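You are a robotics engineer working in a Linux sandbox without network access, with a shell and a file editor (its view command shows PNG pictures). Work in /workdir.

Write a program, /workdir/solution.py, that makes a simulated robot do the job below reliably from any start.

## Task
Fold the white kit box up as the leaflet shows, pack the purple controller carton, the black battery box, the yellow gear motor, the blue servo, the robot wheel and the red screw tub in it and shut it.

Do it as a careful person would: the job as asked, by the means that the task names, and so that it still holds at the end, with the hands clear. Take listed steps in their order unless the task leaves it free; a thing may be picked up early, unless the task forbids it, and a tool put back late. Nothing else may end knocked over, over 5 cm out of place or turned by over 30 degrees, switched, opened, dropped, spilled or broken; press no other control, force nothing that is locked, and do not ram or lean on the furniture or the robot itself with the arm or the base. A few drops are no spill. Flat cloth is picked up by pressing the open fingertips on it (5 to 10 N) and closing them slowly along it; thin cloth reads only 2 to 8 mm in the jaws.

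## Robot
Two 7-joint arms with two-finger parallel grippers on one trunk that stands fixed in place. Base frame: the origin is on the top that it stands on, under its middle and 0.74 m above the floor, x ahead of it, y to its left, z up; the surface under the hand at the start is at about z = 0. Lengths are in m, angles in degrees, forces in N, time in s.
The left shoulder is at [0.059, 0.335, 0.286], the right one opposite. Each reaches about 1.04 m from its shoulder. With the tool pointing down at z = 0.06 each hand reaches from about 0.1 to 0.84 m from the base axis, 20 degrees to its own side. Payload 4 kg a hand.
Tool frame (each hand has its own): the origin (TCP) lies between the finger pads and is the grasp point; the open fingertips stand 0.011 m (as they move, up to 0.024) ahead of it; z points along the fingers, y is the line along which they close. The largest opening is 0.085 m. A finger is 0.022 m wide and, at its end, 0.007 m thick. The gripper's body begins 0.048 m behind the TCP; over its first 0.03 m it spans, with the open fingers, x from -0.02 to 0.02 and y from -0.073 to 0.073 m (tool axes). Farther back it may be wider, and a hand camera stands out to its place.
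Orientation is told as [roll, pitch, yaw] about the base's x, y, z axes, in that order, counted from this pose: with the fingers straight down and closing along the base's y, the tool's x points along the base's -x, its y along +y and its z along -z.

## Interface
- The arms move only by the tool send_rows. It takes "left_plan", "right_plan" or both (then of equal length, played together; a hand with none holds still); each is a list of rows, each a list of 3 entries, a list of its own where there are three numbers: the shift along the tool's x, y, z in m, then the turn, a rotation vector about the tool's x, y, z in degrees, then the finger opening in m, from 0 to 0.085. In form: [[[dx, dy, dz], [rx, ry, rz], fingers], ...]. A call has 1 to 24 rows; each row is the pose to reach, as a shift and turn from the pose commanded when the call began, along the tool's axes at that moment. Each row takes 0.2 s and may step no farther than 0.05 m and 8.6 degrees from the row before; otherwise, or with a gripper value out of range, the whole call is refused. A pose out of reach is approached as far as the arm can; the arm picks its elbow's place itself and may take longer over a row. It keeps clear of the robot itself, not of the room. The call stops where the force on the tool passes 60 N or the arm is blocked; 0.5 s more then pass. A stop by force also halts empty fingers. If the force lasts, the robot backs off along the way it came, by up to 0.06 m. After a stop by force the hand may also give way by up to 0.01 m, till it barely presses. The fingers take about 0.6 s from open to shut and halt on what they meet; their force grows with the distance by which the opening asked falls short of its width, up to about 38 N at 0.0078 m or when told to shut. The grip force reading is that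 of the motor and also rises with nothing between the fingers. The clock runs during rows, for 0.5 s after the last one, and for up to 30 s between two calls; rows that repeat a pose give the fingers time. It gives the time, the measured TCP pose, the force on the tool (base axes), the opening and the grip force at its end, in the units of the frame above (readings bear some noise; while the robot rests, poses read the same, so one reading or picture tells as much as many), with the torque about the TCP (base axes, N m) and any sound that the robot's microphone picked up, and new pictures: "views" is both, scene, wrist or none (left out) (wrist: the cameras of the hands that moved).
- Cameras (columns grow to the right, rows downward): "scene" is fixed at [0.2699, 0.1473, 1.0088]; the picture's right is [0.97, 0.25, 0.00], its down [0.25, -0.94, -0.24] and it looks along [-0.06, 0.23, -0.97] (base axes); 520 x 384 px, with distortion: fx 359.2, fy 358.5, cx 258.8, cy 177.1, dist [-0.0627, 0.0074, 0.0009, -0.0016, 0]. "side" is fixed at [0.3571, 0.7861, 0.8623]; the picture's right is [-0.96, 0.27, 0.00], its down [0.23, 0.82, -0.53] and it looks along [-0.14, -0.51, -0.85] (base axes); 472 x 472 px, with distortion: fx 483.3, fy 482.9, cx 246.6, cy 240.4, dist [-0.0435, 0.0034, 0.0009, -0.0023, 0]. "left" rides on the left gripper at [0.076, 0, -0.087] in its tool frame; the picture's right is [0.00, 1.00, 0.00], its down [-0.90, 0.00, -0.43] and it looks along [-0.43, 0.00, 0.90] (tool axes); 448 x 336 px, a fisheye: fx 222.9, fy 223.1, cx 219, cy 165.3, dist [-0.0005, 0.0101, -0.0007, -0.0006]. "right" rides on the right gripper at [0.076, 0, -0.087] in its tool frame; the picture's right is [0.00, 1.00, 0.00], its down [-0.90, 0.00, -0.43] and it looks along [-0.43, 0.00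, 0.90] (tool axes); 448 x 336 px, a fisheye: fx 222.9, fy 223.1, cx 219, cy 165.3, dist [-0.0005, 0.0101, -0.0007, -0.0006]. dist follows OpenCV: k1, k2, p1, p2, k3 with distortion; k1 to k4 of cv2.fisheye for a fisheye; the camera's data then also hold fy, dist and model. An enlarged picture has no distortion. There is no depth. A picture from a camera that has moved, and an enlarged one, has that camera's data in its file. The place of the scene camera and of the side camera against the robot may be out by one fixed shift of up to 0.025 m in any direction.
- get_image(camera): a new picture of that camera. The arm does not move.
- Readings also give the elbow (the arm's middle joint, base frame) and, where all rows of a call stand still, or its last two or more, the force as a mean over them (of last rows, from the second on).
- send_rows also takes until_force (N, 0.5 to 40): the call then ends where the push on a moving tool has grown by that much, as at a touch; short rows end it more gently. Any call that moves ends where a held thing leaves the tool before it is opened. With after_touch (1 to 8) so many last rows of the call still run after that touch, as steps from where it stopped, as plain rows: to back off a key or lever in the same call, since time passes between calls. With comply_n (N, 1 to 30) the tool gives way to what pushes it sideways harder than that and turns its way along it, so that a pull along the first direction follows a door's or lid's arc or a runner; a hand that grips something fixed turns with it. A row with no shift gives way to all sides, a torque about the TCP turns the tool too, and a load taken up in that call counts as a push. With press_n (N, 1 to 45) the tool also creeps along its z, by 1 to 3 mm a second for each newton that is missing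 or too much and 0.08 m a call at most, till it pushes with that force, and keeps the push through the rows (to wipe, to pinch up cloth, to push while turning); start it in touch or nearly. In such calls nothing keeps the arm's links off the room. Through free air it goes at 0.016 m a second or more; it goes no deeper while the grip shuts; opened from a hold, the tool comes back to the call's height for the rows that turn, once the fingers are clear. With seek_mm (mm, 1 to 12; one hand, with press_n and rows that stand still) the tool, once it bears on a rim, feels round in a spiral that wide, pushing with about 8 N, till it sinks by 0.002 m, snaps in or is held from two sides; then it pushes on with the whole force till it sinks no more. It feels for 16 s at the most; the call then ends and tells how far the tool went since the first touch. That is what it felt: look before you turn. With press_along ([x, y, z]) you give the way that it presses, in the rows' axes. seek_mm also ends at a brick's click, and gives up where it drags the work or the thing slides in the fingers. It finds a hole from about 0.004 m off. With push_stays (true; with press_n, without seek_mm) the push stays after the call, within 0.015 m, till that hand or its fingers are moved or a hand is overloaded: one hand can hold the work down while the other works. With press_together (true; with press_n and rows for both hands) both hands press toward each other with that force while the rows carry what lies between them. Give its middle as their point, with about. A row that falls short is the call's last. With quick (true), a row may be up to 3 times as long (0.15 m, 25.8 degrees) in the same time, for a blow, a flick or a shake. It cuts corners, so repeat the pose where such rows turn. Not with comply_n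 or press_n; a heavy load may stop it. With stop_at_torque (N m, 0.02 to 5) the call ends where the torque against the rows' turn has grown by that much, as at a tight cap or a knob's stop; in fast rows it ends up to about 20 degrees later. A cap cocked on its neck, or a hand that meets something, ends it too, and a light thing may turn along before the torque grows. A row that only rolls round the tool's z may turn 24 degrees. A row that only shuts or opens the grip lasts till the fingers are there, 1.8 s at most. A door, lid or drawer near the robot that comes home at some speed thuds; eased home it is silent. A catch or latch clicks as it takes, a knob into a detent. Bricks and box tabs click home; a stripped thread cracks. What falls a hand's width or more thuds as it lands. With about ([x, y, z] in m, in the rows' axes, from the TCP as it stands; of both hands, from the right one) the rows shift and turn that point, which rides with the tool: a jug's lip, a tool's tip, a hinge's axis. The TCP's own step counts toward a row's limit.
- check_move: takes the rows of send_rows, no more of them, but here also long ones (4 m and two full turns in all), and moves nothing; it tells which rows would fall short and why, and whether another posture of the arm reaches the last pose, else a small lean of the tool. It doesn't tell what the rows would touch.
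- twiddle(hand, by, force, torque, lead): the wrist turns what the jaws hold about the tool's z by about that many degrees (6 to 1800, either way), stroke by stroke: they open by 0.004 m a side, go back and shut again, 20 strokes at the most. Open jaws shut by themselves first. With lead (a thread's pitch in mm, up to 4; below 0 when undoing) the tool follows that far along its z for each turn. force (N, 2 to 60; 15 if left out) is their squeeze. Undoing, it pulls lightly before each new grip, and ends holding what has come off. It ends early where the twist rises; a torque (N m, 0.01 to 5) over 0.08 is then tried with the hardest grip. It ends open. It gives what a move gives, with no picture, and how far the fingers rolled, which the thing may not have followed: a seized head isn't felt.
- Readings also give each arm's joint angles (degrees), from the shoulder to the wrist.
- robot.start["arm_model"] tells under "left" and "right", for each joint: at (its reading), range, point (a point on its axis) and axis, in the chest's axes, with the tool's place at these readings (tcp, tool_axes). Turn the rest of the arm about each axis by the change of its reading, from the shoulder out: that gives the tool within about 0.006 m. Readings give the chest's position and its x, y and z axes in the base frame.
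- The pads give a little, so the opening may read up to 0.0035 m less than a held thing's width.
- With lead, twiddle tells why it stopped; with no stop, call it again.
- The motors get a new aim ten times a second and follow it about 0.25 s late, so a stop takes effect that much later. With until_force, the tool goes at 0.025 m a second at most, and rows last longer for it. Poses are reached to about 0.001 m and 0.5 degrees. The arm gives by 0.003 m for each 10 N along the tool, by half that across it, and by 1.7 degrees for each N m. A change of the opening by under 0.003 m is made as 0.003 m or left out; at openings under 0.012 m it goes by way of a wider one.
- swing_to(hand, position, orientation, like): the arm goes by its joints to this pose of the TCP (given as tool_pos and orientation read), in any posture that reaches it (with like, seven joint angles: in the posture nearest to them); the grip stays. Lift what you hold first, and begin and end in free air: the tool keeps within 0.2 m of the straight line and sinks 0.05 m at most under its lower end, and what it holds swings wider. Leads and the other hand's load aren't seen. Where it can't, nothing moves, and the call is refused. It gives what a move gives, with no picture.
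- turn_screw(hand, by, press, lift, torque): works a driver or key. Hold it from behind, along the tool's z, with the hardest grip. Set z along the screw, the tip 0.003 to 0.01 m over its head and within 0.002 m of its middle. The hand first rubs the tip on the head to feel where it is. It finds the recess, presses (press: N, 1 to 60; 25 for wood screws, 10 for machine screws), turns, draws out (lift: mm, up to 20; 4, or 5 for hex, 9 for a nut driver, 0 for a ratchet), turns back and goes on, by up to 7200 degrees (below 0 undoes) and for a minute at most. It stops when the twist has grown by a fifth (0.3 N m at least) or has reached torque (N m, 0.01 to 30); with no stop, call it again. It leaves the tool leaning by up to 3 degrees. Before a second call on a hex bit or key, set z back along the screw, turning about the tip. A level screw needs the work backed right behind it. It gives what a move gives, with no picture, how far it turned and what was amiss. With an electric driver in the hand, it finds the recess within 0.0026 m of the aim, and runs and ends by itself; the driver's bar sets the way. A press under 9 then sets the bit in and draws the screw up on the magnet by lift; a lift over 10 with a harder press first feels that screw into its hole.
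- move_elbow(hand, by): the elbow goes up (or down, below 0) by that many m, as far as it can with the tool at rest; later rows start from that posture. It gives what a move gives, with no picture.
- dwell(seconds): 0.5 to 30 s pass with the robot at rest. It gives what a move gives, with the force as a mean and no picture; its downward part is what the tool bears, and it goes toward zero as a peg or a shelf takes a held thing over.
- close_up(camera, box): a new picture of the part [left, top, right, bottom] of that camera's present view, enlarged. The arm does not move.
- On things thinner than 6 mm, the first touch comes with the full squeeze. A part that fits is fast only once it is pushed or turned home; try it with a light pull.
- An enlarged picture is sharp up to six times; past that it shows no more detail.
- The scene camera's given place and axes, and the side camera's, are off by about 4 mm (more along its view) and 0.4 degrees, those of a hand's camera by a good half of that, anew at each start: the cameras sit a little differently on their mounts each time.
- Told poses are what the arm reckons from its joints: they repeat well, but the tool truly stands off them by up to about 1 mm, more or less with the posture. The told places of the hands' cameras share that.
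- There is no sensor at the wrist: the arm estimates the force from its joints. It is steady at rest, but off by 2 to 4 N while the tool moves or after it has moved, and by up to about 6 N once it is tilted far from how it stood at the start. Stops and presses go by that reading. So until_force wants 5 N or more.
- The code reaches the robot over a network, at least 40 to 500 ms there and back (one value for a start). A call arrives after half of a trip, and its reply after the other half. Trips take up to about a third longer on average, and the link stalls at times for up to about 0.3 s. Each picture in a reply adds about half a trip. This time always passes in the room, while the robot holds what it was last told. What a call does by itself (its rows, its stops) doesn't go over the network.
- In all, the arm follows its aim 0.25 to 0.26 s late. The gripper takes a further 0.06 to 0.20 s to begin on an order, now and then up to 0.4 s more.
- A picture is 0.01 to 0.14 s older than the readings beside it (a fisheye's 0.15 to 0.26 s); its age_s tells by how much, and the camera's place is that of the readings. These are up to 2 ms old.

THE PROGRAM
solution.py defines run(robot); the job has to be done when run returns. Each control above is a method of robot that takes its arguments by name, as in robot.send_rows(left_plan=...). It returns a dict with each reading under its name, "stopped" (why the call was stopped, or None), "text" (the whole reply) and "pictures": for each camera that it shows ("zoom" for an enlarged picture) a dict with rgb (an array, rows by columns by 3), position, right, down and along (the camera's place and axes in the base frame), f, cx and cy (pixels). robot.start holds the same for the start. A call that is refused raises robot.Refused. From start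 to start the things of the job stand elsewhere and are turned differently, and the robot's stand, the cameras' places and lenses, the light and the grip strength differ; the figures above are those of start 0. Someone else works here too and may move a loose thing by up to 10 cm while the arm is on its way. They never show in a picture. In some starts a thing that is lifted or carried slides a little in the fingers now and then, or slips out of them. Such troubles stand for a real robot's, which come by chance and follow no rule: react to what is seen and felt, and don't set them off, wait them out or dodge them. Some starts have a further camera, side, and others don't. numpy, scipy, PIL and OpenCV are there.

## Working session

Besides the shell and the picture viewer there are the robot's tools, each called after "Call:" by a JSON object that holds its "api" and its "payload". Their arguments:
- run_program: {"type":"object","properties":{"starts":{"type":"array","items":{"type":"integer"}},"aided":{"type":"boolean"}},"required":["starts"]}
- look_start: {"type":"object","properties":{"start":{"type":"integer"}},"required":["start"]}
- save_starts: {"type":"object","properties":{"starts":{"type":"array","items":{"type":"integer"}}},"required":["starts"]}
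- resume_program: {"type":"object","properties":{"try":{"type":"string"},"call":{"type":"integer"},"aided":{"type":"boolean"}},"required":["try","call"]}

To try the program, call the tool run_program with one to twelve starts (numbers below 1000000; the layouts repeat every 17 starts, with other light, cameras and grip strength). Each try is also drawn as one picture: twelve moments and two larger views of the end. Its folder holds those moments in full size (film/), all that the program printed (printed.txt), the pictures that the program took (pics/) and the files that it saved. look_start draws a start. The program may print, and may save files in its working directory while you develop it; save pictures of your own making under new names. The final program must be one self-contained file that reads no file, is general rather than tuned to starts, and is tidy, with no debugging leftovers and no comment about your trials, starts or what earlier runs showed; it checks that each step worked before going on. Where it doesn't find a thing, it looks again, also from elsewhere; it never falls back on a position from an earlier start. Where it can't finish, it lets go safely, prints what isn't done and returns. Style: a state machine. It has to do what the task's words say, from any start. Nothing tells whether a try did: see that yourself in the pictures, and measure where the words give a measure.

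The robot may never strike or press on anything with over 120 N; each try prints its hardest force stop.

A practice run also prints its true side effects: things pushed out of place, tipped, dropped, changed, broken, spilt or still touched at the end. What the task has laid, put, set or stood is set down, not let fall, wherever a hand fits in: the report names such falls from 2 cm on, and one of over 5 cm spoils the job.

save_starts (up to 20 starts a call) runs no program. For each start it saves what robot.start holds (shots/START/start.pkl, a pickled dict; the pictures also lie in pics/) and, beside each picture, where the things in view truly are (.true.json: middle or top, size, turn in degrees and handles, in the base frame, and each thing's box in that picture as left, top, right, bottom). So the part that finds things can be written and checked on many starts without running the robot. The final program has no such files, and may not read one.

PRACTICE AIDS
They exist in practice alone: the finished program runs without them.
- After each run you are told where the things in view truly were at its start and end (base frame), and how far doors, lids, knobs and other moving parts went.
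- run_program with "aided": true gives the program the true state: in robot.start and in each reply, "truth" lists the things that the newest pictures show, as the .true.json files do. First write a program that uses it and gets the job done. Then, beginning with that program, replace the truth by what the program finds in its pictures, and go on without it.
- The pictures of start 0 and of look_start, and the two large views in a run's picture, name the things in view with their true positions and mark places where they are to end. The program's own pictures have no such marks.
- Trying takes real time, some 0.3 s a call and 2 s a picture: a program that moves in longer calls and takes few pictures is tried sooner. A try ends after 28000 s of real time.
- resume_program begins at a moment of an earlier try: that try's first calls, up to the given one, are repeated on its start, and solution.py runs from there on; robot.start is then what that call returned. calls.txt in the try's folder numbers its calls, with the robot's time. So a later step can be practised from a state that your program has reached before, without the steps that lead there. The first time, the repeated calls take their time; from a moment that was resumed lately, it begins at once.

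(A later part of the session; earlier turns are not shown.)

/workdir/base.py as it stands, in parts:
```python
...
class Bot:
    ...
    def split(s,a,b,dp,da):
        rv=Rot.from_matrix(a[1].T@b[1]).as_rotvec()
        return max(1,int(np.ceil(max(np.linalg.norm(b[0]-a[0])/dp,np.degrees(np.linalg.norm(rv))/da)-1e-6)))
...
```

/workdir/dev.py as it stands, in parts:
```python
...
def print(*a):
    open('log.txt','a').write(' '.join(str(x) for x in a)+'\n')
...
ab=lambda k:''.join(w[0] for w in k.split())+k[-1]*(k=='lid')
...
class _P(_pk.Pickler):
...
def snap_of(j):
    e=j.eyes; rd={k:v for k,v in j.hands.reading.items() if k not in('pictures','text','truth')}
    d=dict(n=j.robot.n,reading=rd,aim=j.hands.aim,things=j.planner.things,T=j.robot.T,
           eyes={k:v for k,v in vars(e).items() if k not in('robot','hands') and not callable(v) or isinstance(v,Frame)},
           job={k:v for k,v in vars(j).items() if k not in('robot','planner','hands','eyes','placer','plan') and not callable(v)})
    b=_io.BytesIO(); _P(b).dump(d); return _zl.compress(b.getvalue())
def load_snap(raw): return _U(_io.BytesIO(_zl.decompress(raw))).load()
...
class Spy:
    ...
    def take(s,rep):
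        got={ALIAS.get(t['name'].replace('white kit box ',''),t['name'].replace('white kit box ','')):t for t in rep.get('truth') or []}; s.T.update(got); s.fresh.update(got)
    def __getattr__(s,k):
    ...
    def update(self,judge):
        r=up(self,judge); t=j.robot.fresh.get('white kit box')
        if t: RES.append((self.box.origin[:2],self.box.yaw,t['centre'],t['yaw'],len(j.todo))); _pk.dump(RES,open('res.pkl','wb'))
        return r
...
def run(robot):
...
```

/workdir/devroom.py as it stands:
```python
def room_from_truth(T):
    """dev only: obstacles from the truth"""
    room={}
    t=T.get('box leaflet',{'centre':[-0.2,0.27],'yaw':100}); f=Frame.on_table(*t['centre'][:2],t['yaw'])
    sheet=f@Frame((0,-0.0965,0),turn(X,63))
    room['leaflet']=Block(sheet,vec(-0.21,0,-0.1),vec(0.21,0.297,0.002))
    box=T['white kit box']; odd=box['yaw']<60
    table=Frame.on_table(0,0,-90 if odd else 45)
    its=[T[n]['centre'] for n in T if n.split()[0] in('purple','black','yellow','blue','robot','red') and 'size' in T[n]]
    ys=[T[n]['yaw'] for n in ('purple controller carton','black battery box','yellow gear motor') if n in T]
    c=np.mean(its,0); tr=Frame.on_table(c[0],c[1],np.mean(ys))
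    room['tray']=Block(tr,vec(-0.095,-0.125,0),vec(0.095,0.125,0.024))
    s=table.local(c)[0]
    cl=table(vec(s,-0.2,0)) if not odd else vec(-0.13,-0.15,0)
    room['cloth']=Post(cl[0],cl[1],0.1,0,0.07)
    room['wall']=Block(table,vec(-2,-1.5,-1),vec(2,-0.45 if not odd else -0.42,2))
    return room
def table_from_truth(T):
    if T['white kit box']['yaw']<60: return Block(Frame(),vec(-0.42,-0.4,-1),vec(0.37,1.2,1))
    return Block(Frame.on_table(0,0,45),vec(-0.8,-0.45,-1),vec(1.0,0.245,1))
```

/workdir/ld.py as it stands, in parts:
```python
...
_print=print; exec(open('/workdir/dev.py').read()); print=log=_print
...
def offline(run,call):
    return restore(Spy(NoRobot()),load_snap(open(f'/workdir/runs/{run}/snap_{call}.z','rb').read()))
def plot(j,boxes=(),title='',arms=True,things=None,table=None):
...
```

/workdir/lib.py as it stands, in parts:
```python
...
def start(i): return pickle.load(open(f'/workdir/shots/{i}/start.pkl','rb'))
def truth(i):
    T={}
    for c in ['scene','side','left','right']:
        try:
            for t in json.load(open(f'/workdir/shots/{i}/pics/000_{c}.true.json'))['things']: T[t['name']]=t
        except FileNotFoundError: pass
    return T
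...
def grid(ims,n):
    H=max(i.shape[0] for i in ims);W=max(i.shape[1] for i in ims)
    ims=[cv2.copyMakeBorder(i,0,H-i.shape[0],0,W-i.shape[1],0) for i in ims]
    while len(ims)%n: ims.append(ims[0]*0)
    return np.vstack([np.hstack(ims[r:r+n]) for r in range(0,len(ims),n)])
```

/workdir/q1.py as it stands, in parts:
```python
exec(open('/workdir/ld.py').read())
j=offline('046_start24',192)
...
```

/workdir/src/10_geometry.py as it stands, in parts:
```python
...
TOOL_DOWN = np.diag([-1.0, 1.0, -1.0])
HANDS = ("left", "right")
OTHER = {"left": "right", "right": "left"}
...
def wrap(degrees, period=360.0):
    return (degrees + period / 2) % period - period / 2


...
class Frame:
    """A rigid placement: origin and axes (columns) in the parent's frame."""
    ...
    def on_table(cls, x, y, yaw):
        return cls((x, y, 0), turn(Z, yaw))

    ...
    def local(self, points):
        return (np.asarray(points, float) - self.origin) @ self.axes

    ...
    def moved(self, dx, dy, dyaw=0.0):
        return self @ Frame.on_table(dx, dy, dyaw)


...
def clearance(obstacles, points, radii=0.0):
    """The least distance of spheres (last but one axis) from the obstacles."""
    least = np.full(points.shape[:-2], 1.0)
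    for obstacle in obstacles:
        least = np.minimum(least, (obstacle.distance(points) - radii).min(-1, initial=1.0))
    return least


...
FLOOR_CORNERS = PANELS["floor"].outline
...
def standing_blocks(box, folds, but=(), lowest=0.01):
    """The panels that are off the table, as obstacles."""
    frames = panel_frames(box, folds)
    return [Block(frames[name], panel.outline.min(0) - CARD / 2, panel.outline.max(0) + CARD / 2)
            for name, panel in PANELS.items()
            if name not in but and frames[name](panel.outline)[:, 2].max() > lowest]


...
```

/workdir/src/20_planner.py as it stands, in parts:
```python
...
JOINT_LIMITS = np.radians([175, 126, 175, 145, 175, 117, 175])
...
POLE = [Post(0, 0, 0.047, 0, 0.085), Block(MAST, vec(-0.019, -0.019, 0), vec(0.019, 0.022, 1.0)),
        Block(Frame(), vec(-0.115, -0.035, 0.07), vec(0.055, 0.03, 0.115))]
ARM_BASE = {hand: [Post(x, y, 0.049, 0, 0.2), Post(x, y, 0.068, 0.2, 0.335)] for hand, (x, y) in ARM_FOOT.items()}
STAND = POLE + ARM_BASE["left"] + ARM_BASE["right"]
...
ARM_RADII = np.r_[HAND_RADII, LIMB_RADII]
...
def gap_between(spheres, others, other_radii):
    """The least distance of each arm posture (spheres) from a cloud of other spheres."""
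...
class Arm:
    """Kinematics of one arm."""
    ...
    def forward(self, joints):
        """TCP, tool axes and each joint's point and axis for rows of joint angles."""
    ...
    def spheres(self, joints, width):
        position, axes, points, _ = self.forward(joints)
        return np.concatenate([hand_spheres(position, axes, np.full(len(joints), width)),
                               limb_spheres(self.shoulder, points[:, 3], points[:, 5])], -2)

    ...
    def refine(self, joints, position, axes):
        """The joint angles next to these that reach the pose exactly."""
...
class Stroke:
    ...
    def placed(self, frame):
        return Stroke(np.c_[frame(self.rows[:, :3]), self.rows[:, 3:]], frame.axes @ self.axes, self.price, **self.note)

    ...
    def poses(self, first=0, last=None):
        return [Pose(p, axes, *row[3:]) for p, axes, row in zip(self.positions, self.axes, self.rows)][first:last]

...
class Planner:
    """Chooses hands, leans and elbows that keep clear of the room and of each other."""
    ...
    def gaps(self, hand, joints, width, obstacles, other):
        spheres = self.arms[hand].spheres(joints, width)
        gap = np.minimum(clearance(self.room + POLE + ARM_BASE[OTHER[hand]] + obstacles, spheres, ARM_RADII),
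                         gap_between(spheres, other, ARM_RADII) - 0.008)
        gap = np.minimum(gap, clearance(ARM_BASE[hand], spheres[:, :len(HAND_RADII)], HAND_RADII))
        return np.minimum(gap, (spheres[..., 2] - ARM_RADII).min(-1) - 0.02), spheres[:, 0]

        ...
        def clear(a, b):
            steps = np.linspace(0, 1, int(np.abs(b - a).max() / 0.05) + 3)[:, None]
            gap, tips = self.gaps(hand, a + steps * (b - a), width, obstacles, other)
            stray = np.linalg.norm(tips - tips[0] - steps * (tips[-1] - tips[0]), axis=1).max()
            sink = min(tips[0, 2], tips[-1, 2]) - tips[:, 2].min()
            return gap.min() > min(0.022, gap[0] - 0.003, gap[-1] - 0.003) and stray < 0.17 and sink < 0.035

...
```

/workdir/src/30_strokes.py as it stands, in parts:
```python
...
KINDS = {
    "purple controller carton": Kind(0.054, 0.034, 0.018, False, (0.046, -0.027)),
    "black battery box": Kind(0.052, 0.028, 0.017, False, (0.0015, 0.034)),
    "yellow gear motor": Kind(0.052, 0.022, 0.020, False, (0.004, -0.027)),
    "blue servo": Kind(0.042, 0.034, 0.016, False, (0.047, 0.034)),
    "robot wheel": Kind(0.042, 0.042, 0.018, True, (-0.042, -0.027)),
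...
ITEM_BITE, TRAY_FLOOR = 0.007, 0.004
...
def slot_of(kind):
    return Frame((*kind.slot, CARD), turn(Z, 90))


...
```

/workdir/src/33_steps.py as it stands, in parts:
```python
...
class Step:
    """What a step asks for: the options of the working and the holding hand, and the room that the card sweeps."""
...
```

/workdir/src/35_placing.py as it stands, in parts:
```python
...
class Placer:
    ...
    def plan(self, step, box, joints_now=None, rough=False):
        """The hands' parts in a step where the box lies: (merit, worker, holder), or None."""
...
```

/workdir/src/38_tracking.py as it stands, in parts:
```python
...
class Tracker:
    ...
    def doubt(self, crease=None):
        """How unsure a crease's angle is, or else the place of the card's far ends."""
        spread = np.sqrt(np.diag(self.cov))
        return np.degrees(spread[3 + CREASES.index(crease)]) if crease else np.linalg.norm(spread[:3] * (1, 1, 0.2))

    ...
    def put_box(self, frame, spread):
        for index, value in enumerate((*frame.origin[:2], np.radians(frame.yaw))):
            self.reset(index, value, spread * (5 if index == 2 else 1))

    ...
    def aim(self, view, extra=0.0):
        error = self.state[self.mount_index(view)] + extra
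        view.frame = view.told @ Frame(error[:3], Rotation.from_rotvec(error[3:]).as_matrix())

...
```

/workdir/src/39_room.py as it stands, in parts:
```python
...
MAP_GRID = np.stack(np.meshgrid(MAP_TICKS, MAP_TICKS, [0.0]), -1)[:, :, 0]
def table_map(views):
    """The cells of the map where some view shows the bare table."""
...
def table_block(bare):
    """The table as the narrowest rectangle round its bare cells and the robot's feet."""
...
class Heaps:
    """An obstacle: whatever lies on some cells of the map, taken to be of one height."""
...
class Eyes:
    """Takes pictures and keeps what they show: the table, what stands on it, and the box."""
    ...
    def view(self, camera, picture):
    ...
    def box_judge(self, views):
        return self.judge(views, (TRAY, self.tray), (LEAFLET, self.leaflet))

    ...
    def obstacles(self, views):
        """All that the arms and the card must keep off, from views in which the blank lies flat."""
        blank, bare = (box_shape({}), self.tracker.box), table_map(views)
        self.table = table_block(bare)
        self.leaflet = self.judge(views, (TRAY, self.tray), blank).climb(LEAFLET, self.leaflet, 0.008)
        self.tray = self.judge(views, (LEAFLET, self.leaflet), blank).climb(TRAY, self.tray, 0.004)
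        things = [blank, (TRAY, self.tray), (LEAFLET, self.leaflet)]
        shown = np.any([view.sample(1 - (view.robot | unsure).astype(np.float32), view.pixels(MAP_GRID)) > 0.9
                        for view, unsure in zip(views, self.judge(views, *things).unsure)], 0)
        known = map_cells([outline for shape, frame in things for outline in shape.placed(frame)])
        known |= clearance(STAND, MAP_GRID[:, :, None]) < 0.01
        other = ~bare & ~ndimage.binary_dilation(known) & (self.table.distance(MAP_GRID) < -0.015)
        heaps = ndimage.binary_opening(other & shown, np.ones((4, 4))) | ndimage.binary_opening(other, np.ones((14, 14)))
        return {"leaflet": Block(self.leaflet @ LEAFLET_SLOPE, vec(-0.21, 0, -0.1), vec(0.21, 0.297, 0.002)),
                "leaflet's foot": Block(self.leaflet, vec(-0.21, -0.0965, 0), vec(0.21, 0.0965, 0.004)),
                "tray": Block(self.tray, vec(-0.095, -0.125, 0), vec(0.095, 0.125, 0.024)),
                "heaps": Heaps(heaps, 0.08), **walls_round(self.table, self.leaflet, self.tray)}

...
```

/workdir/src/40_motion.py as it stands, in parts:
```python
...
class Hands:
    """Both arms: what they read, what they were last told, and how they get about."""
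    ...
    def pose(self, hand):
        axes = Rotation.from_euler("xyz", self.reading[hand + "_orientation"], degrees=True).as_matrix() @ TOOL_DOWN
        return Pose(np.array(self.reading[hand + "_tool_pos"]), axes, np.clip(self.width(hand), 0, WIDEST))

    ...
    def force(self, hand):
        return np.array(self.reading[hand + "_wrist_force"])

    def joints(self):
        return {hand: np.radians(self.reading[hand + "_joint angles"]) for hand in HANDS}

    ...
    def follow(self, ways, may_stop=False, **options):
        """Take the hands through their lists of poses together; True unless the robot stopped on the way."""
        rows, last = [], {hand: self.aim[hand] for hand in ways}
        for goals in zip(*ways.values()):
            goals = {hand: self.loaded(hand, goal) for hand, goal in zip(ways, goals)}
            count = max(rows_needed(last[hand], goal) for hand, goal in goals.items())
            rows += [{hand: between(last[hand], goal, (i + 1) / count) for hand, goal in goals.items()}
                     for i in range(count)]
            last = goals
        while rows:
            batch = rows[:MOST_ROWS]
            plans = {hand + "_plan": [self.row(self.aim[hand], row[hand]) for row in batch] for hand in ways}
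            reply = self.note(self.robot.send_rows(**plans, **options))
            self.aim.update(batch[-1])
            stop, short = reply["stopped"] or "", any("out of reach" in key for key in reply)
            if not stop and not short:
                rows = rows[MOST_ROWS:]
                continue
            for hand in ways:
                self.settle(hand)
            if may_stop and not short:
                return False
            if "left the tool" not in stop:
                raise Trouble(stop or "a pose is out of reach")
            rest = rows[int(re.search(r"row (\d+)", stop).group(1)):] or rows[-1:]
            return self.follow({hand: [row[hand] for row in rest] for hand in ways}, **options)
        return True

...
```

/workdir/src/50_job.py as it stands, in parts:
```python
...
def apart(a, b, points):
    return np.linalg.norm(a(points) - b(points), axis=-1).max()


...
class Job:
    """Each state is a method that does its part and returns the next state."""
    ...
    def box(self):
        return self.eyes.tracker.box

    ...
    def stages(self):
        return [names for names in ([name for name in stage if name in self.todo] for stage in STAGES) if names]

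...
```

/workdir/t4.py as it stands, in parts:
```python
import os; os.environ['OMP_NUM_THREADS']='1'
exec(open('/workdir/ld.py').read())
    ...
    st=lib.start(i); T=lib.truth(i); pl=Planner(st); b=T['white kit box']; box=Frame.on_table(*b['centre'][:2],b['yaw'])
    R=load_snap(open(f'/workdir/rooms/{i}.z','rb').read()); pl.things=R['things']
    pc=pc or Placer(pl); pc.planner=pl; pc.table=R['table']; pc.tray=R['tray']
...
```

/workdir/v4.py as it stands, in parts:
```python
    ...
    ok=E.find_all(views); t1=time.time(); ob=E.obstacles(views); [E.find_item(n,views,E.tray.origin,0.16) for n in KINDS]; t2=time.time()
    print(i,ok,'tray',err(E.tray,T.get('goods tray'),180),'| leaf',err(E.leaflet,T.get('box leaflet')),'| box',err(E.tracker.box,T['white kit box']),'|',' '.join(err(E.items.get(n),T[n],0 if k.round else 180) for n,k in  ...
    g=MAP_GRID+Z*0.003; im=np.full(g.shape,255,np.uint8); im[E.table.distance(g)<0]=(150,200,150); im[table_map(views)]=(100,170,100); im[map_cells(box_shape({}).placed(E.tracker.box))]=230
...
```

```bash
cd /workdir && python3 - <<'E'
import lib,os
ids=sorted(int(x) for x in os.listdir('shots'))
print([i for i in ids if 'side' not in lib.start(i)['pictures']])
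print({i:[k for k in lib.truth(i) if 'kit box' not in k and k not in ('purple controller carton', 'black battery box', 'yellow gear motor', 'blue servo', 'robot wheel', 'red screw tub', 'box leaflet', 'goods tray')] for i in range(17)})
E
cat > rooms.py <<'E'
import os; os.environ['OMP_NUM_THREADS']='1'
exec(open('/workdir/ld.py').read()); cv2.setNumThreads(1)
class R: pass
os.makedirs('rooms',exist_ok=True); ims=[]
fr=lambda t:Frame.on_table(*t['centre'][:2],t['yaw'])
for i in range(17):
    st=lib.start(i); T=lib.truth(i); pl=Planner(st); r=R(); r.start=st; E=Eyes(r,Hands(r,pl))
    views=[E.view(c,p) for c,p in st['pictures'].items()]
    E.table=table_block(table_map(views)); E.tray=fr(T['goods tray']); E.leaflet=fr(T['box leaflet']); E.tracker.put_box(fr(T['white kit box']),0.002)
    E.tracker.update(E.box_judge(views)); [E.tracker.aim(v) for v in views]
    ob=E.obstacles(views)
    b=_io.BytesIO(); _P(b).dump(dict(things=ob,table=E.table,tray=E.tray)); open(f'rooms/{i}.z','wb').write(_zl.compress(b.getvalue()))
    j=R(); j.hands=E.hands; j.planner=pl
    ims.append(cv2.resize(plot(j,[(E.tracker.box,{})],str(i),things=ob,table=E.table),None,fx=0.72,fy=0.72,interpolation=cv2.INTER_AREA))
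cv2.imwrite('v/a.png',lib.grid(ims,6))
E
python3 rooms.py
```

```text
[]
{0: [], 1: [], 2: [], 3: [], 4: [], 5: ['yellow polishing cloth'], 6: [], 7: [], 8: [], 9: [], 10: [], 11: [], 12: [], 13: ['yellow polishing cloth'], 14: [], 15: [], 16: []}Traceback (most recent call last):
  File "/workdir/rooms.py", line 9, in <module>
    E.table=table_block(table_map(views)); E.tray=fr(T['goods tray']); E.leaflet=fr(T['box leaflet']); E.tracker.put_box(fr(T['white kit box']),0.002)
                                                     ~^^^^^^^^^^^^^^
KeyError: 'goods tray'
```

View /workdir/v/a.png

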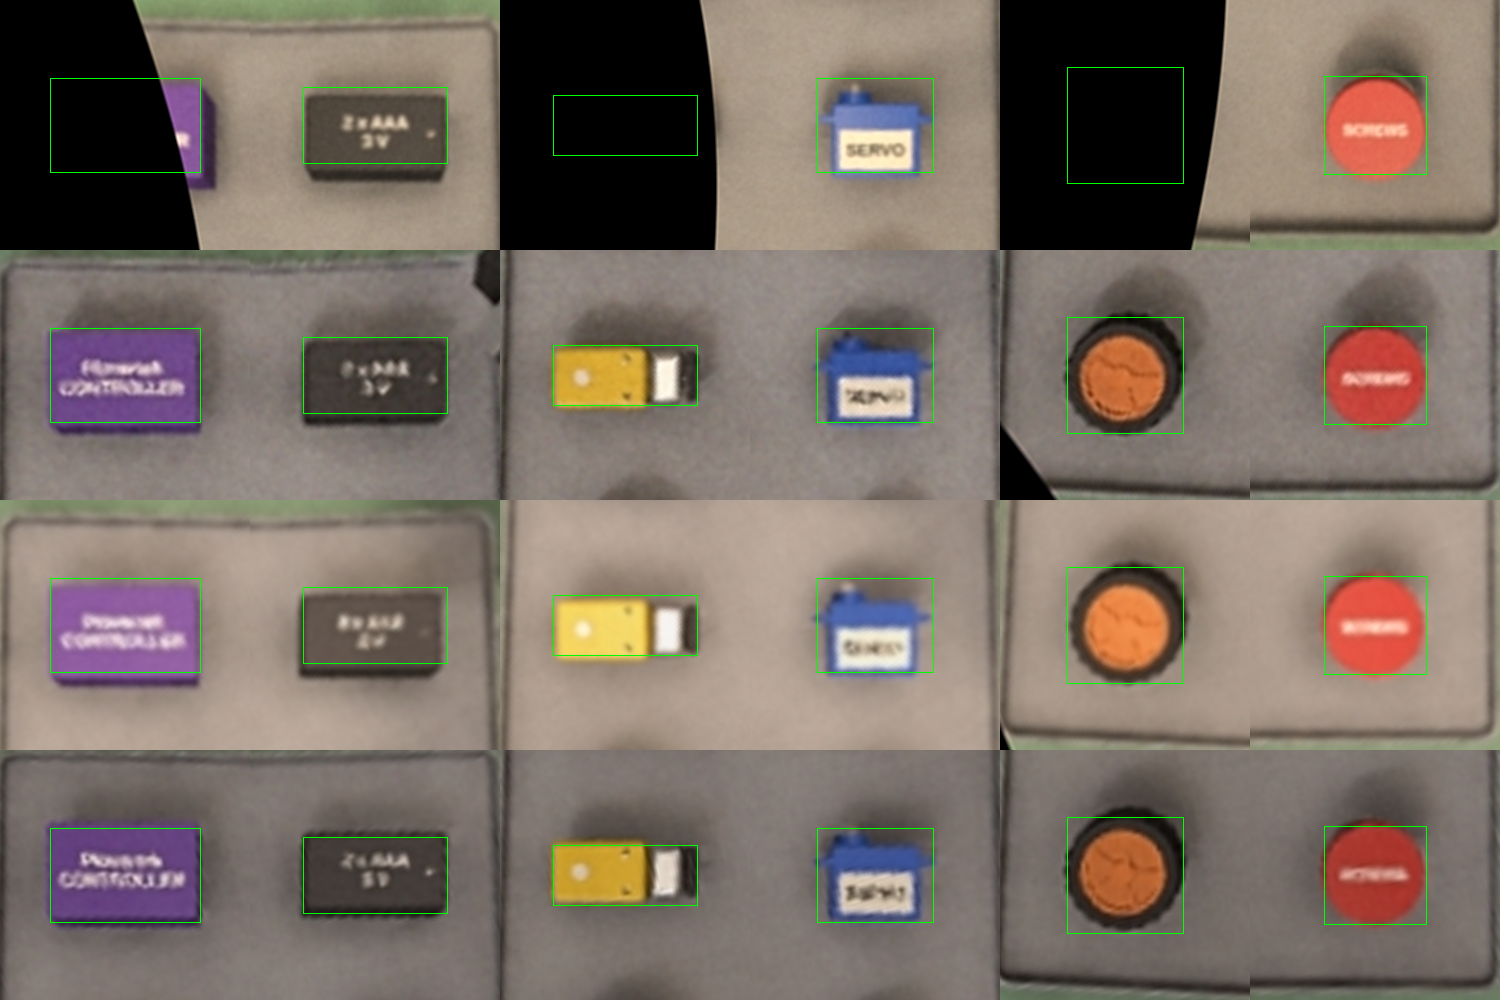

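```bash
cd /workdir && python3 - <<'E'
exec(open('/workdir/ld.py').read()); import os
ids=sorted(int(x) for x in os.listdir('shots')); A=[]
fr=lambda t:Frame.on_table(*t['centre'][:2],t['yaw'])
for i in ids:
    T=lib.truth(i)
    if 'goods tray' in T and all(n in T for n in KINDS):
        A.append([(*fr(T['goods tray']).local(T[n]['centre'])[:2]*1000,wrap(T[n]['yaw']-T['goods tray']['yaw'])) for n in KINDS])
    else: print(i,'missing',[n for n in ['goods tray','box leaflet',*KINDS] if n not in T],end='; ')
A=np.array(A); print(); print(len(A),A.mean(0).round(),A.std(0).round(1),np.abs(A-A.mean(0)).max(0).round(),sep='\n')
E
```

```text
1 missing ['goods tray']; 4 missing ['goods tray']; 19 missing ['goods tray']; 21 missing ['goods tray']; 32 missing ['goods tray']; 39 missing ['goods tray']; 41 missing ['goods tray']; 49 missing ['goods tray']; 61 missing ['goods tray', 'box leaflet']; 
48
[[-44.  76.   1.]
 [ 44.  76.  -2.]
 [-44.  -0.   2.]
 [ 44.   2.  -1.]
 [-44. -76.   3.]
 [ 44. -76.   0.]]
[[0.4 0.4 0. ]
 [0.4 0.5 0. ]
 [0.5 0.5 0. ]
 [0.3 0.5 0. ]
 [0.6 0.6 0. ]
 [0.6 0.4 0. ]]
[[1. 1. 0.]
 [1. 1. 0.]
 [1. 1. 0.]
 [1. 1. 0.]
 [2. 1. 0.]
 [2. 1. 0.]]
```

```bash
cd /workdir && python3 - <<'E'
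s=open('rooms.py').read()
s=s.replace("E.tray=fr(T['goods tray']);","E.tray=Frame.on_table(*np.mean([T[n]['centre'][:2] for n in KINDS],0),T['red screw tub']['yaw']);")
open('rooms.py','w').write(s)
E
python3 rooms.py
```

```text
Traceback (most recent call last):
  File "/workdir/rooms.py", line 9, in <module>
    E.table=table_block(table_map(views)); E.tray=Frame.on_table(*np.mean([T[n]['centre'][:2] for n in KINDS],0),T['red screw tub']['yaw']); E.leaflet=fr(T['box leaflet']); E.tracker.put_box(fr(T['white kit box']),0.002)
                                                                                                                                                          ~^^^^^^^^^^^^^^^
KeyError: 'box leaflet'
```

View /workdir/v/a.png

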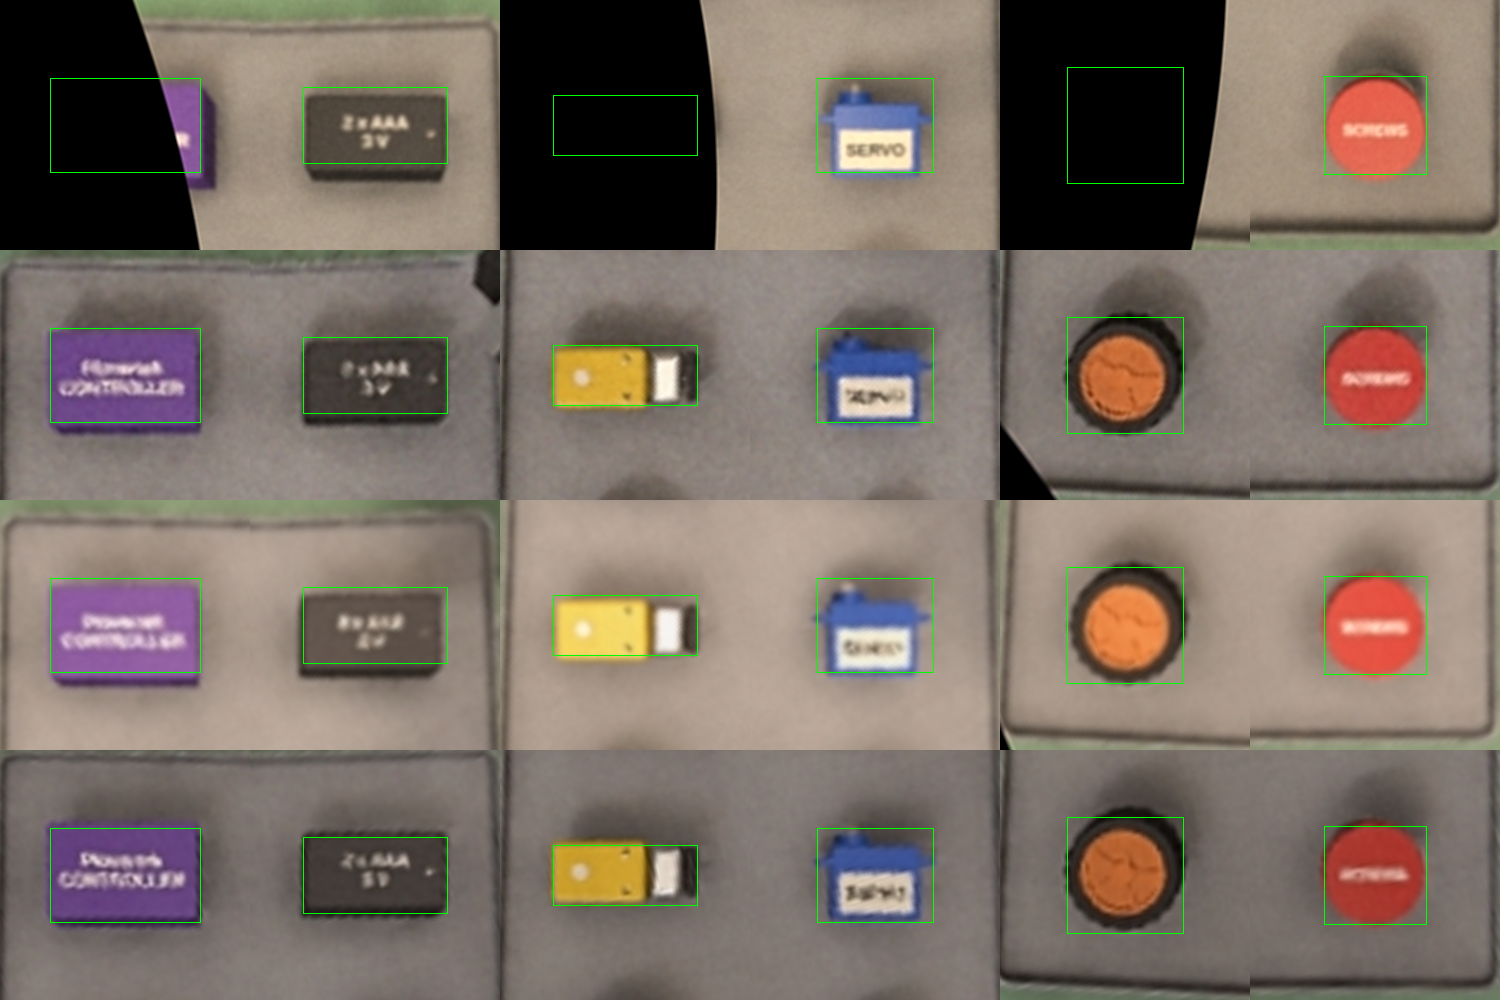

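```bash
cd /workdir && sed -i 's/    st=lib.start(i); T=lib.truth(i);/    k=27 if i==10 else i; st=lib.start(k); T=lib.truth(k);/' rooms.py && python3 rooms.py && echo ok
```

```text
Traceback (most recent call last):
  File "/workdir/rooms.py", line 9, in <module>
    E.table=table_block(table_map(views)); E.tray=Frame.on_table(*np.mean([T[n]['centre'][:2] for n in KINDS],0),T['red screw tub']['yaw']); E.leaflet=fr(T['box leaflet']); E.tracker.put_box(fr(T['white kit box']),0.002)
                                                                                                                                                          ~^^^^^^^^^^^^^^^
KeyError: 'box leaflet'
```

```bash
cd /workdir && python3 - <<'E'
import lib,os
ids=sorted(int(x) for x in os.listdir('shots'))
print([i for i in ids if 'box leaflet' not in lib.truth(i)])
E
sed -i "s/k=27 if i==10 else i;/k=next(k for k in (i,i+17,i+34) if 'box leaflet' in lib.truth(k));/" rooms.py && python3 rooms.py && echo ok
```

```text
[10, 27, 44, 61, 78]Traceback (most recent call last):
  File "/workdir/rooms.py", line 7, in <module>
    k=next(k for k in (i,i+17,i+34) if 'box leaflet' in lib.truth(k)); st=lib.start(k); T=lib.truth(k); pl=Planner(st); r=R(); r.start=st; E=Eyes(r,Hands(r,pl))
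StopIteration
```

```bash
cd /workdir && python3 - <<'E'
s=open('rooms.py').read()
s=s.replace("k=next(k for k in (i,i+17,i+34) if 'box leaflet' in lib.truth(k));","k=27 if i==10 else i;")
s=s.replace("E.leaflet=fr(T['box leaflet']);","E.leaflet=fr(T['box leaflet']) if i!=10 else offline('042_start27',31).eyes.leaflet;")
open('rooms.py','w').write(s)
E
python3 rooms.py && echo ok
```

```text
ok
```

View /workdir/v/a.png

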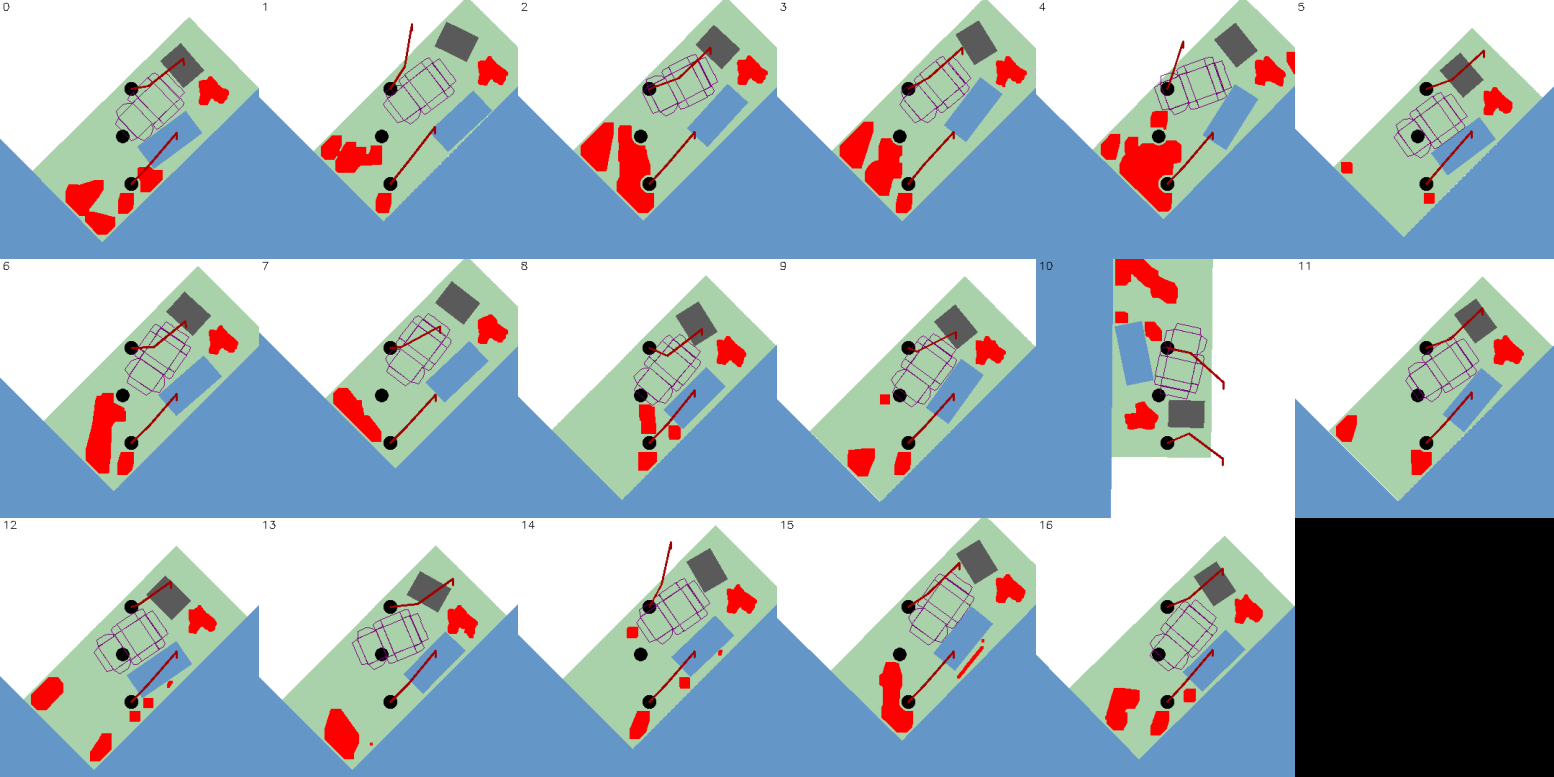

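```bash
cd /workdir && cat > sim.py <<'E'
import os; os.environ['OMP_NUM_THREADS']='1'; os.environ['OPENBLAS_NUM_THREADS']='1'
exec(open('/workdir/ld.py').read())
OUT=[]
def print(*a): OUT.append('!'+' '.join(map(str,a))+'!')
class Fake:
    class Refused(Exception): pass
    def __init__(s,st):
        s.start=st; s.arms={h:Arm(h,st) for h in HANDS}; s.q={h:np.radians(st[h+'_joint angles']) for h in HANDS}; s.w={h:0.085 for h in HANDS}; s.t=0; s.n=0; s.T={}; s.job=None; s.worst={}
        s.aim={h:s.fk(h) for h in HANDS}
    def fk(s,h): return tuple(a[0] for a in s.arms[h].forward(s.q[h][None])[:2])
    def reply(s,**k):
        r=dict(stopped=None,time=s.t,**k); s.n+=1
        for h in HANDS:
            p,a=s.fk(h); w=s.w[h]; j=s.job
            if j.step in KINDS and abs(w-KINDS[j.step].width+ITEM_BITE)<1e-4: w=KINDS[j.step].width
            r.update({h+'_tool_pos':p,h+'_orientation':Rotation.from_matrix(a@TOOL_DOWN).as_euler('xyz',degrees=True),h+'_width':w,h+'_joint angles':np.degrees(s.q[h]),h+'_wrist_force':[0,0,0]})
        return r
    def hit(s,what):
        S={h:s.arms[h].spheres(s.q[h][None],s.w[h]) for h in HANDS}; j=s.job
        g={'arms':gap_between(S['left'],S['right'],ARM_RADII)[0]}
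        for h in HANDS:
            g['stand']=min(g.get('stand',1),clearance(POLE+ARM_BASE[OTHER[h]],S[h],ARM_RADII)[0])
            for n,o in j.planner.things.items():
                if n!='tray' or j.step not in KINDS: g[n]=min(g.get(n,1),clearance([o],S[h],ARM_RADII)[0])
        for n,v in g.items():
            if v<0.001: s.worst[n,ab(j.step or 'x'),what]=min(s.worst.get((n,ab(j.step or 'x'),what),1),v)
    def send_rows(s,**k):
        plans={h:k[h+'_plan'] for h in HANDS if h+'_plan' in k}; base=dict(s.aim); extra={}
        for i in range(len(next(iter(plans.values())))):
            for h,rows in plans.items():
                sh,tw,w=rows[i]; p=base[h][0]+base[h][1]@sh; a=base[h][1]@Rotation.from_rotvec(tw,degrees=True).as_matrix()
                q=np.clip(s.arms[h].refine(s.q[h],p,a),-JOINT_LIMITS-0.02,JOINT_LIMITS+0.02)
                for _ in range(6):
                    q2=s.arms[h].refine(q,p,a)
                    if (np.abs(q2)<JOINT_LIMITS+0.02).all(): q=q2; break
                    q=np.clip(q2,-JOINT_LIMITS+0.05,JOINT_LIMITS-0.05)
                s.q[h]=q; s.w[h]=w; s.aim[h]=(p,a)
                if np.linalg.norm(s.fk(h)[0]-p)>0.004: extra={'out of reach':1}; s.aim[h]=s.fk(h)
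            s.t+=0.2
            if i%2==0: s.hit('rows')
        s.t+=0.8; return s.reply(**extra)
    def swing_to(s,hand,position,orientation,like):
        q=s.arms[hand].refine(np.radians(like),np.array(position),Rotation.from_euler('xyz',orientation,degrees=True).as_matrix()@TOOL_DOWN); q0=s.q[hand]
        for f in np.linspace(0,1,12): s.q[hand]=q0+f*(q-q0); s.hit('swing')
        s.t+=1+np.degrees(np.abs(q-q0).max())/18; s.aim[hand]=s.fk(hand); return s.reply()
class FakeEyes(Eyes):
    def look(s,*c): return [None]*len(c)
    def find_all(s,v): s.tracker.put_box(s.box0,0.0005); s.table,s.tray=s.R['table'],s.R['tray']; return True
    def obstacles(s,v): return s.R['things']
    def follow_box(s,views,outcomes=None,reach=0):
        t=s.tracker; d=min(t.doubt(),0.004)*0.4; t.put_box(t.box.moved(*s.rng.normal(0,1,3)*(d,d,d*200)),0.0003); t.cov[3:15,3:15]*=0; t.cov+=1e-9*np.eye(len(t.cov)); t.cov[3:18,3:18]=1e-5*np.eye(15)
        if outcomes: s.votes=s.votes*0; s.votes[-1]=999
        return 'seen'
    def find_item(s,name,views,near=None,reach=0):
        j=s.robot.job
        if np.linalg.norm(near-j.box.origin)<0.08 and j.step==name and j.tries[name]: s.true[name]=j.box@slot_of(KINDS[name])
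        if name not in j.todo: s.true[name]=j.box@slot_of(KINDS[name])
        s.items[name]=s.true[name]; return True
def simulate(i,seed=0):
    k=27 if i%17==10 else i; st=lib.start(k); T=lib.truth(k); r=Fake(st); j=r.job=Job(r); OUT.clear(); fr=lambda t:Frame.on_table(*t['centre'][:2],t['yaw'])
    j.planner.random=np.random.default_rng(seed)
    e=j.eyes=FakeEyes(r,j.hands); e.R=load_snap(open(f'/workdir/rooms/{i%17}.z','rb').read()); e.rng=np.random.default_rng(seed); e.box0=fr(T['white kit box']); e.true={n:fr(T[n]) for n in KINDS}
    h=e.R['things']['heaps']; e.R['things']['heaps']=Heaps((h.field<0)&(np.linalg.norm(MAP_GRID-e.R['tray'].origin,axis=-1)<0.42)&(clearance(STAND+[e.R['things']["leaflet's foot"]],MAP_GRID[:,:,None])>0.07),0.08)
    def logged(n):
        f=getattr(j,n)
        def g():
            if n=='fold': OUT.append('%s:%s%d'%(ab(j.step),j.plan[1].hand[0],j.plan[0]*1000))
            if n in('slide','fold','fetch','stow'): j.snap=snap_of(j)
            b=j.box; t0=time.process_time()
            try: res=f()
            except Trouble:
                open(f'/workdir/runs/sim/snap_{i*100+seed}.z','wb').write(j.snap); raise
            if n=='slide': OUT.append('[%d,%d,%d %ds]'%(*(j.box.origin[:2]*100),j.box.yaw,time.process_time()-t0) if apart(b,j.box,FLOOR_CORNERS)>0.001 else '[none]')
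            if n=='give_up': open(f'/workdir/runs/sim/snap_{i*100+seed}.z','wb').write(j.snap)
            if n=='fetch': OUT.append('+')
            return res
        setattr(j,n,g)
    for n in ('slide','fold','fetch','stow','give_up'): logged(n)
    t0=time.process_time(); j.run()
    _print(i,seed,'OK' if not j.todo else 'FAIL','t=%d cpu=%d'%(r.t,time.process_time()-t0),' '.join(OUT[:-1])[:700],{' '.join(k):round(v*1000) for k,v in r.worst.items()} or '',flush=True)
os.makedirs('/workdir/runs/sim',exist_ok=True)
if __name__=='__main__':
    for a in sys.argv[1:]: simulate(*map(int,a.split(':')))
E
(timeout 550 python3 sim.py 3 7 > o1.txt 2>&1 &) ; timeout 550 python3 sim.py 0 > o2.txt 2>&1; sleep 5; cat o1.txt o2.txt
```

```text
3 0 OK t=657 cpu=45 rs:l13 ls:r9 lbe:r25 rfe:l23 [26,42,41 8s] lfe:r24 rbe:l21 fw:r16 iw:r13 [25,26,-21 6s] tf:l21 lw:l22 rw:l20 + + + + [29,36,8 2s] + + bw:l25 ld:l14 
7 0 OK t=653 cpu=61 !looking round: no free way for the arms! ls:r19 [27,45,37 12s] rs:l22 rbe:l24 lfe:r23 lbe:l14 [18,19,-20 11s] rfe:r10 fw:r11 iw:r8 tf:l21 rw:r21 [26,25,-29 5s] lw:l22 + + + + + [25,27,0 2s] + bw:l24 ld:l16 
0 0 OK t=826 cpu=109 [22,25,133 2s] ls:r12 [19,26,49 7s] rs:l9 rfe:l20 lfe:r12 [10,33,35 1s] rbe:l7 [18,25,85 3s] lbe:r11 [18,25,76 8s] fw:r5 [25,24,101 6s] [28,24,106 6s] [27,25,106 6s] iw:l1 tf:r15 [26,25,111 2s] lw:r9 [27,29,140 3s] rw:r6 + + + + + + bw:l11 [30,29,140 4s] [33,28,135 3s] ld:l6 !lid: no free way for the arms! ld:l6 !lid: no free way for the arms! ld:l5 !lid: no free way for the arms! ld:l5 !lid: no free way for the arms! ld:l5 {'leaflet iw rows': 0, 'stand ld rows': -2}
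```

```bash
cd /workdir; (python3 sim.py 1 2 4 5 6 8 9 > o1.txt 2>&1 &) ; timeout 570 python3 sim.py 10 11 12 13 14 15 16 > o2.txt 2>&1; cat o1.txt o2.txt
```

```text
1 0 OK t=610 cpu=65 ls:r19 rs:l15 lbe:r24 rfe:l23 lfe:l23 [32,24,138 7s] rbe:r12 fw:l22 [40,36,129 8s] [41,34,119 11s] iw:l12 tf:r23 lw:r22 rw:l17 + + + + + + bw:l25 [39,33,134 1s] ld:l12 !lid: no free way for the arms! ld:l12 !lid: no free way for the arms! ld:l12 !lid: no free way for the arms! ld:l12 !lid: no free way for the arms! ld:l12 {'arms iw swing': -50}
2 0 OK t=691 cpu=49 rs:l19 ls:r20 lbe:r24 rfe:l22 lfe:l19 [20,14,-11 7s] rbe:l20 fw:r15 [21,18,-20 9s] iw:r10 rw:l22 tf:l21 lw:l9 + + + + + [20,13,-24 2s] + bw:l26 !back wall: no free way for the arms! bw:l26 !back wall: no free way for the arms! bw:l26 ld:l13 
4 0 OK t=637 cpu=47 !looking round: no free way for the arms! rs:l19 ls:r11 rfe:l24 lbe:r21 [24,44,50 10s] lfe:r23 rbe:l23 fw:r16 iw:r9 [27,25,-19 7s] lw:l23 tf:l23 rw:l23 + + + + + [28,24,-24 2s] + bw:l22 ld:l12 
5 0 FAIL t=839 cpu=295 [5,6,125 3s] rs:r20 [none] [none] [none] [-8,0,108 13s] [-17,-6,162 19s] [-29,-13,-142 17s] ls:l2 rbe:r25 rfe:l23 lfe:l24 lbe:r16 fw:l17 [-27,-6,-145 10s] iw:r8 rw:r18 tf:r12 !tuck flap: no free way for the arms! tf:r12 !tuck flap: no free way for the arms! tf:r11 !tuck flap: no free way for the arms! tf:r11 !tuck flap: no free way for the arms! tf:r11 !tuck flap: no free way for the arms! tf:r11 !tuck flap: no free way for the arms! tf:r11 !tuck flap: no free way for the arms! tf:r11 !tuck flap: no free way for the arms! tf:r11 !tuck flap: no free way for the arms! tf:r12 [-25,-6,-151 6s] [-24,-5,-151 5s] lw:l2 [-24,-1,-141 3s] + + + + + + [-26,-5,-152 2s] bw:r11 [none] [none] [none] [none] {'stand bw rows': -35}
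6 0 OK t=650 cpu=71 ls:r22 [26,31,100 9s] rs:l14 rfe:l23 lfe:l21 lbe:r18 [19,18,-27 8s] rbe:l19 fw:r11 [18,17,-32 9s] [19,15,-32 8s] iw:r2 rw:r22 lw:l23 tf:l21 + + + + [24,18,-37 2s] + + bw:l14 ld:l14 {'leaflet x swing': -4, 'leaflet x rows': -4}
10 0 OK t=751 cpu=78 rs:l10 [21,36,-64 11s] [20,47,-129 9s] ls:l18 lfe:l23 rbe:r23 lbe:l14 [14,50,-137 4s] rfe:l14 fw:l8 [14,49,-138 4s] [12,51,-127 2s] [18,48,-143 3s] [21,44,-47 4s] iw:r-1 lw:l16 [23,38,27 3s] tf:l14 rw:l18 + + + + [22,43,17 3s] + + + bw:l23 ld:l11 
11 0 OK t=718 cpu=61 ls:r15 [19,22,53 7s] rs:l12 rfe:l22 lfe:r12 [20,24,79 1s] lbe:r13 [16,16,-5 3s] rbe:r16 [16,17,-9 9s] fw:r12 [13,15,-49 7s] iw:r8 lw:l21 tf:l18 rw:r12 + + [18,11,-39 2s] + + + + bw:l18 ld:l15 {'stand rs rows': -31, 'stand rfe rows': -38, 'arms rw swing': -2}
12 0 FAIL t=936 cpu=182 [2,7,123 6s] rs:r18 [-28,-8,139 20s] ls:r11 rfe:l24 rbe:r23 lbe:r22 lfe:r9 fw:l18 iw:l18 lw:r21 rw:l18 tf:r9 [-27,-6,-148 5s] [-25,-5,-148 4s] + [-29,-9,-158 3s] [-26,-5,-153 3s] + [-23,-8,-159 3s] + [-20,-6,-159 2s] + [-25,-4,-149 2s] + [-7,-20,110 1s] + [-7,-19,105 3s] [-12,-22,105 2s] [-17,-30,109 2s] bw:r8 [none] [none] [none] [none] [none] [none] [none] [none] 
```

```bash
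cd /workdir && cat o1.txt | tail -n +6; tail -n +4 o2.txt; cat > q2.py <<'E'
exec(open('/workdir/ld.py').read())
for c in sys.argv[1:]:
    run,call=c.split(':'); j=offline(run,call)
    if not j.step or j.step not in j.todo: j.step=j.stages()[0][0]
    plans={n:j.placer.plan(Step(n,j.folds),j.box,j.hands.joints()) for n in j.stages()[0]}; n=max(plans,key=lambda n:plans[n][0] if plans[n] else -1); p=plans[n]
    print(c,n,p[0])
    ob=standing_blocks(j.box,j.folds); now=j.hands.joints()
    for ch in filter(None,p[1:]):
        h=ch.hand; s=ch.stroke.placed(j.box).poses()[0]; g=j.planner.arms[h].refine(ch.joints[0],*s[:2]); other=j.hands.spheres(OTHER[h]); w=max(s.width,j.hands.aim[h].width)
        print(' ',h,np.degrees(now[h]).round(),np.degrees(g).round(),'tips',j.hands.aim[h].position.round(2),s.position.round(2))
        L=now[h]+np.linspace(0,1,15)[:,None]*(g-now[h]); S=j.planner.arms[h].spheres(L,w)
        for nm,o in [('room',j.planner.room),('pole',POLE),('box',ob)]: print('    ',nm,(clearance(o,S,ARM_RADII)*1000).round().astype(int))
        print('     other',(gap_between(S,other,ARM_RADII)*1000).round().astype(int)); print('     all',(j.planner.gaps(h,L,w,ob,other)[0]*1000).round().astype(int))
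E
python3 q2.py sim:0 sim:100 sim:200 sim:500 042_start17:223 042_start29:269
```

```text
sim:0 lid 0.00586632288775607
  left [-32.   5.   0.  85.  -0.  90.  24.] [ 63.  52. -51.  93.  26.  97. -87.] tips [0.36 0.51 0.4 ] [0.08 0.05 0.16]
     room [348 312 280 258 221 173 116  75  50  32  17  15  22  37  56]
     pole [284 288 290 292 291 290 287 283 277 241 195 150 105  61  24]
     box [258 257 256 250 227 213 192 162 129  97  68  46  43  53  68]
     other [179 128  77  31 -13 -52 -64 -37 -14 -43 -66 -81 -74 -59 -43]
     all [171 120  69  23 -21 -60 -72 -45 -22 -51 -74 -89 -82 -67 -51]
sim:100 lid 0.012325588881508222
  left [ -5.  25.   5. 113.  -3.  42.  58.] [ 90.  47.  25.  91.  -1.  93. -31.] tips [0.44 0.39 0.12] [0.17 0.06 0.16]
     room [161 132 107  84  65  49  36  27  22  20  22  28  50  80 113]
     pole [297 293 288 283 277 270 263 255 245 231 203 175 147 120  94]
     box [47 40 49 49 37 35 23 14  9  3 -4 11 16 41 69]
     other [289 272 248 222 194 162 127  84  40  -4 -40 -57 -51  -7  40]
     all [ 47  40  49  49  37  35  23  14   9 -12 -48 -65 -59 -15  32]
sim:200 back wall 0.02603429167552434
  left [ 27.  -3.   0. 132. -10.  52.  99.] [ -5.  23.   0. 123.   8.  48.  24.] tips [0.24 0.19 0.2 ] [0.32 0.38 0.11]
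     room [186 183 181 181 181 178 170 163 158 155 153 153 155 159 164]
     pole [229 247 257 267 278 278 279 280 282 284 285 288 290 293 295]
     box [128 121 116 114 116 112 107 102  97  94  88  75  64  56  52]
     other [ 89  88  89  92  97 104 112 122 134 147 161 175 186 197 209]
     all [ 81  80  81  84  89  96 104 102  97  94  88  75  64  56  52]Traceback (most recent call last):
  File "/workdir/q2.py", line 6, in <module>
    print(c,n,p[0])
              ~^^^
TypeError: 'NoneType' object is not subscriptable
```

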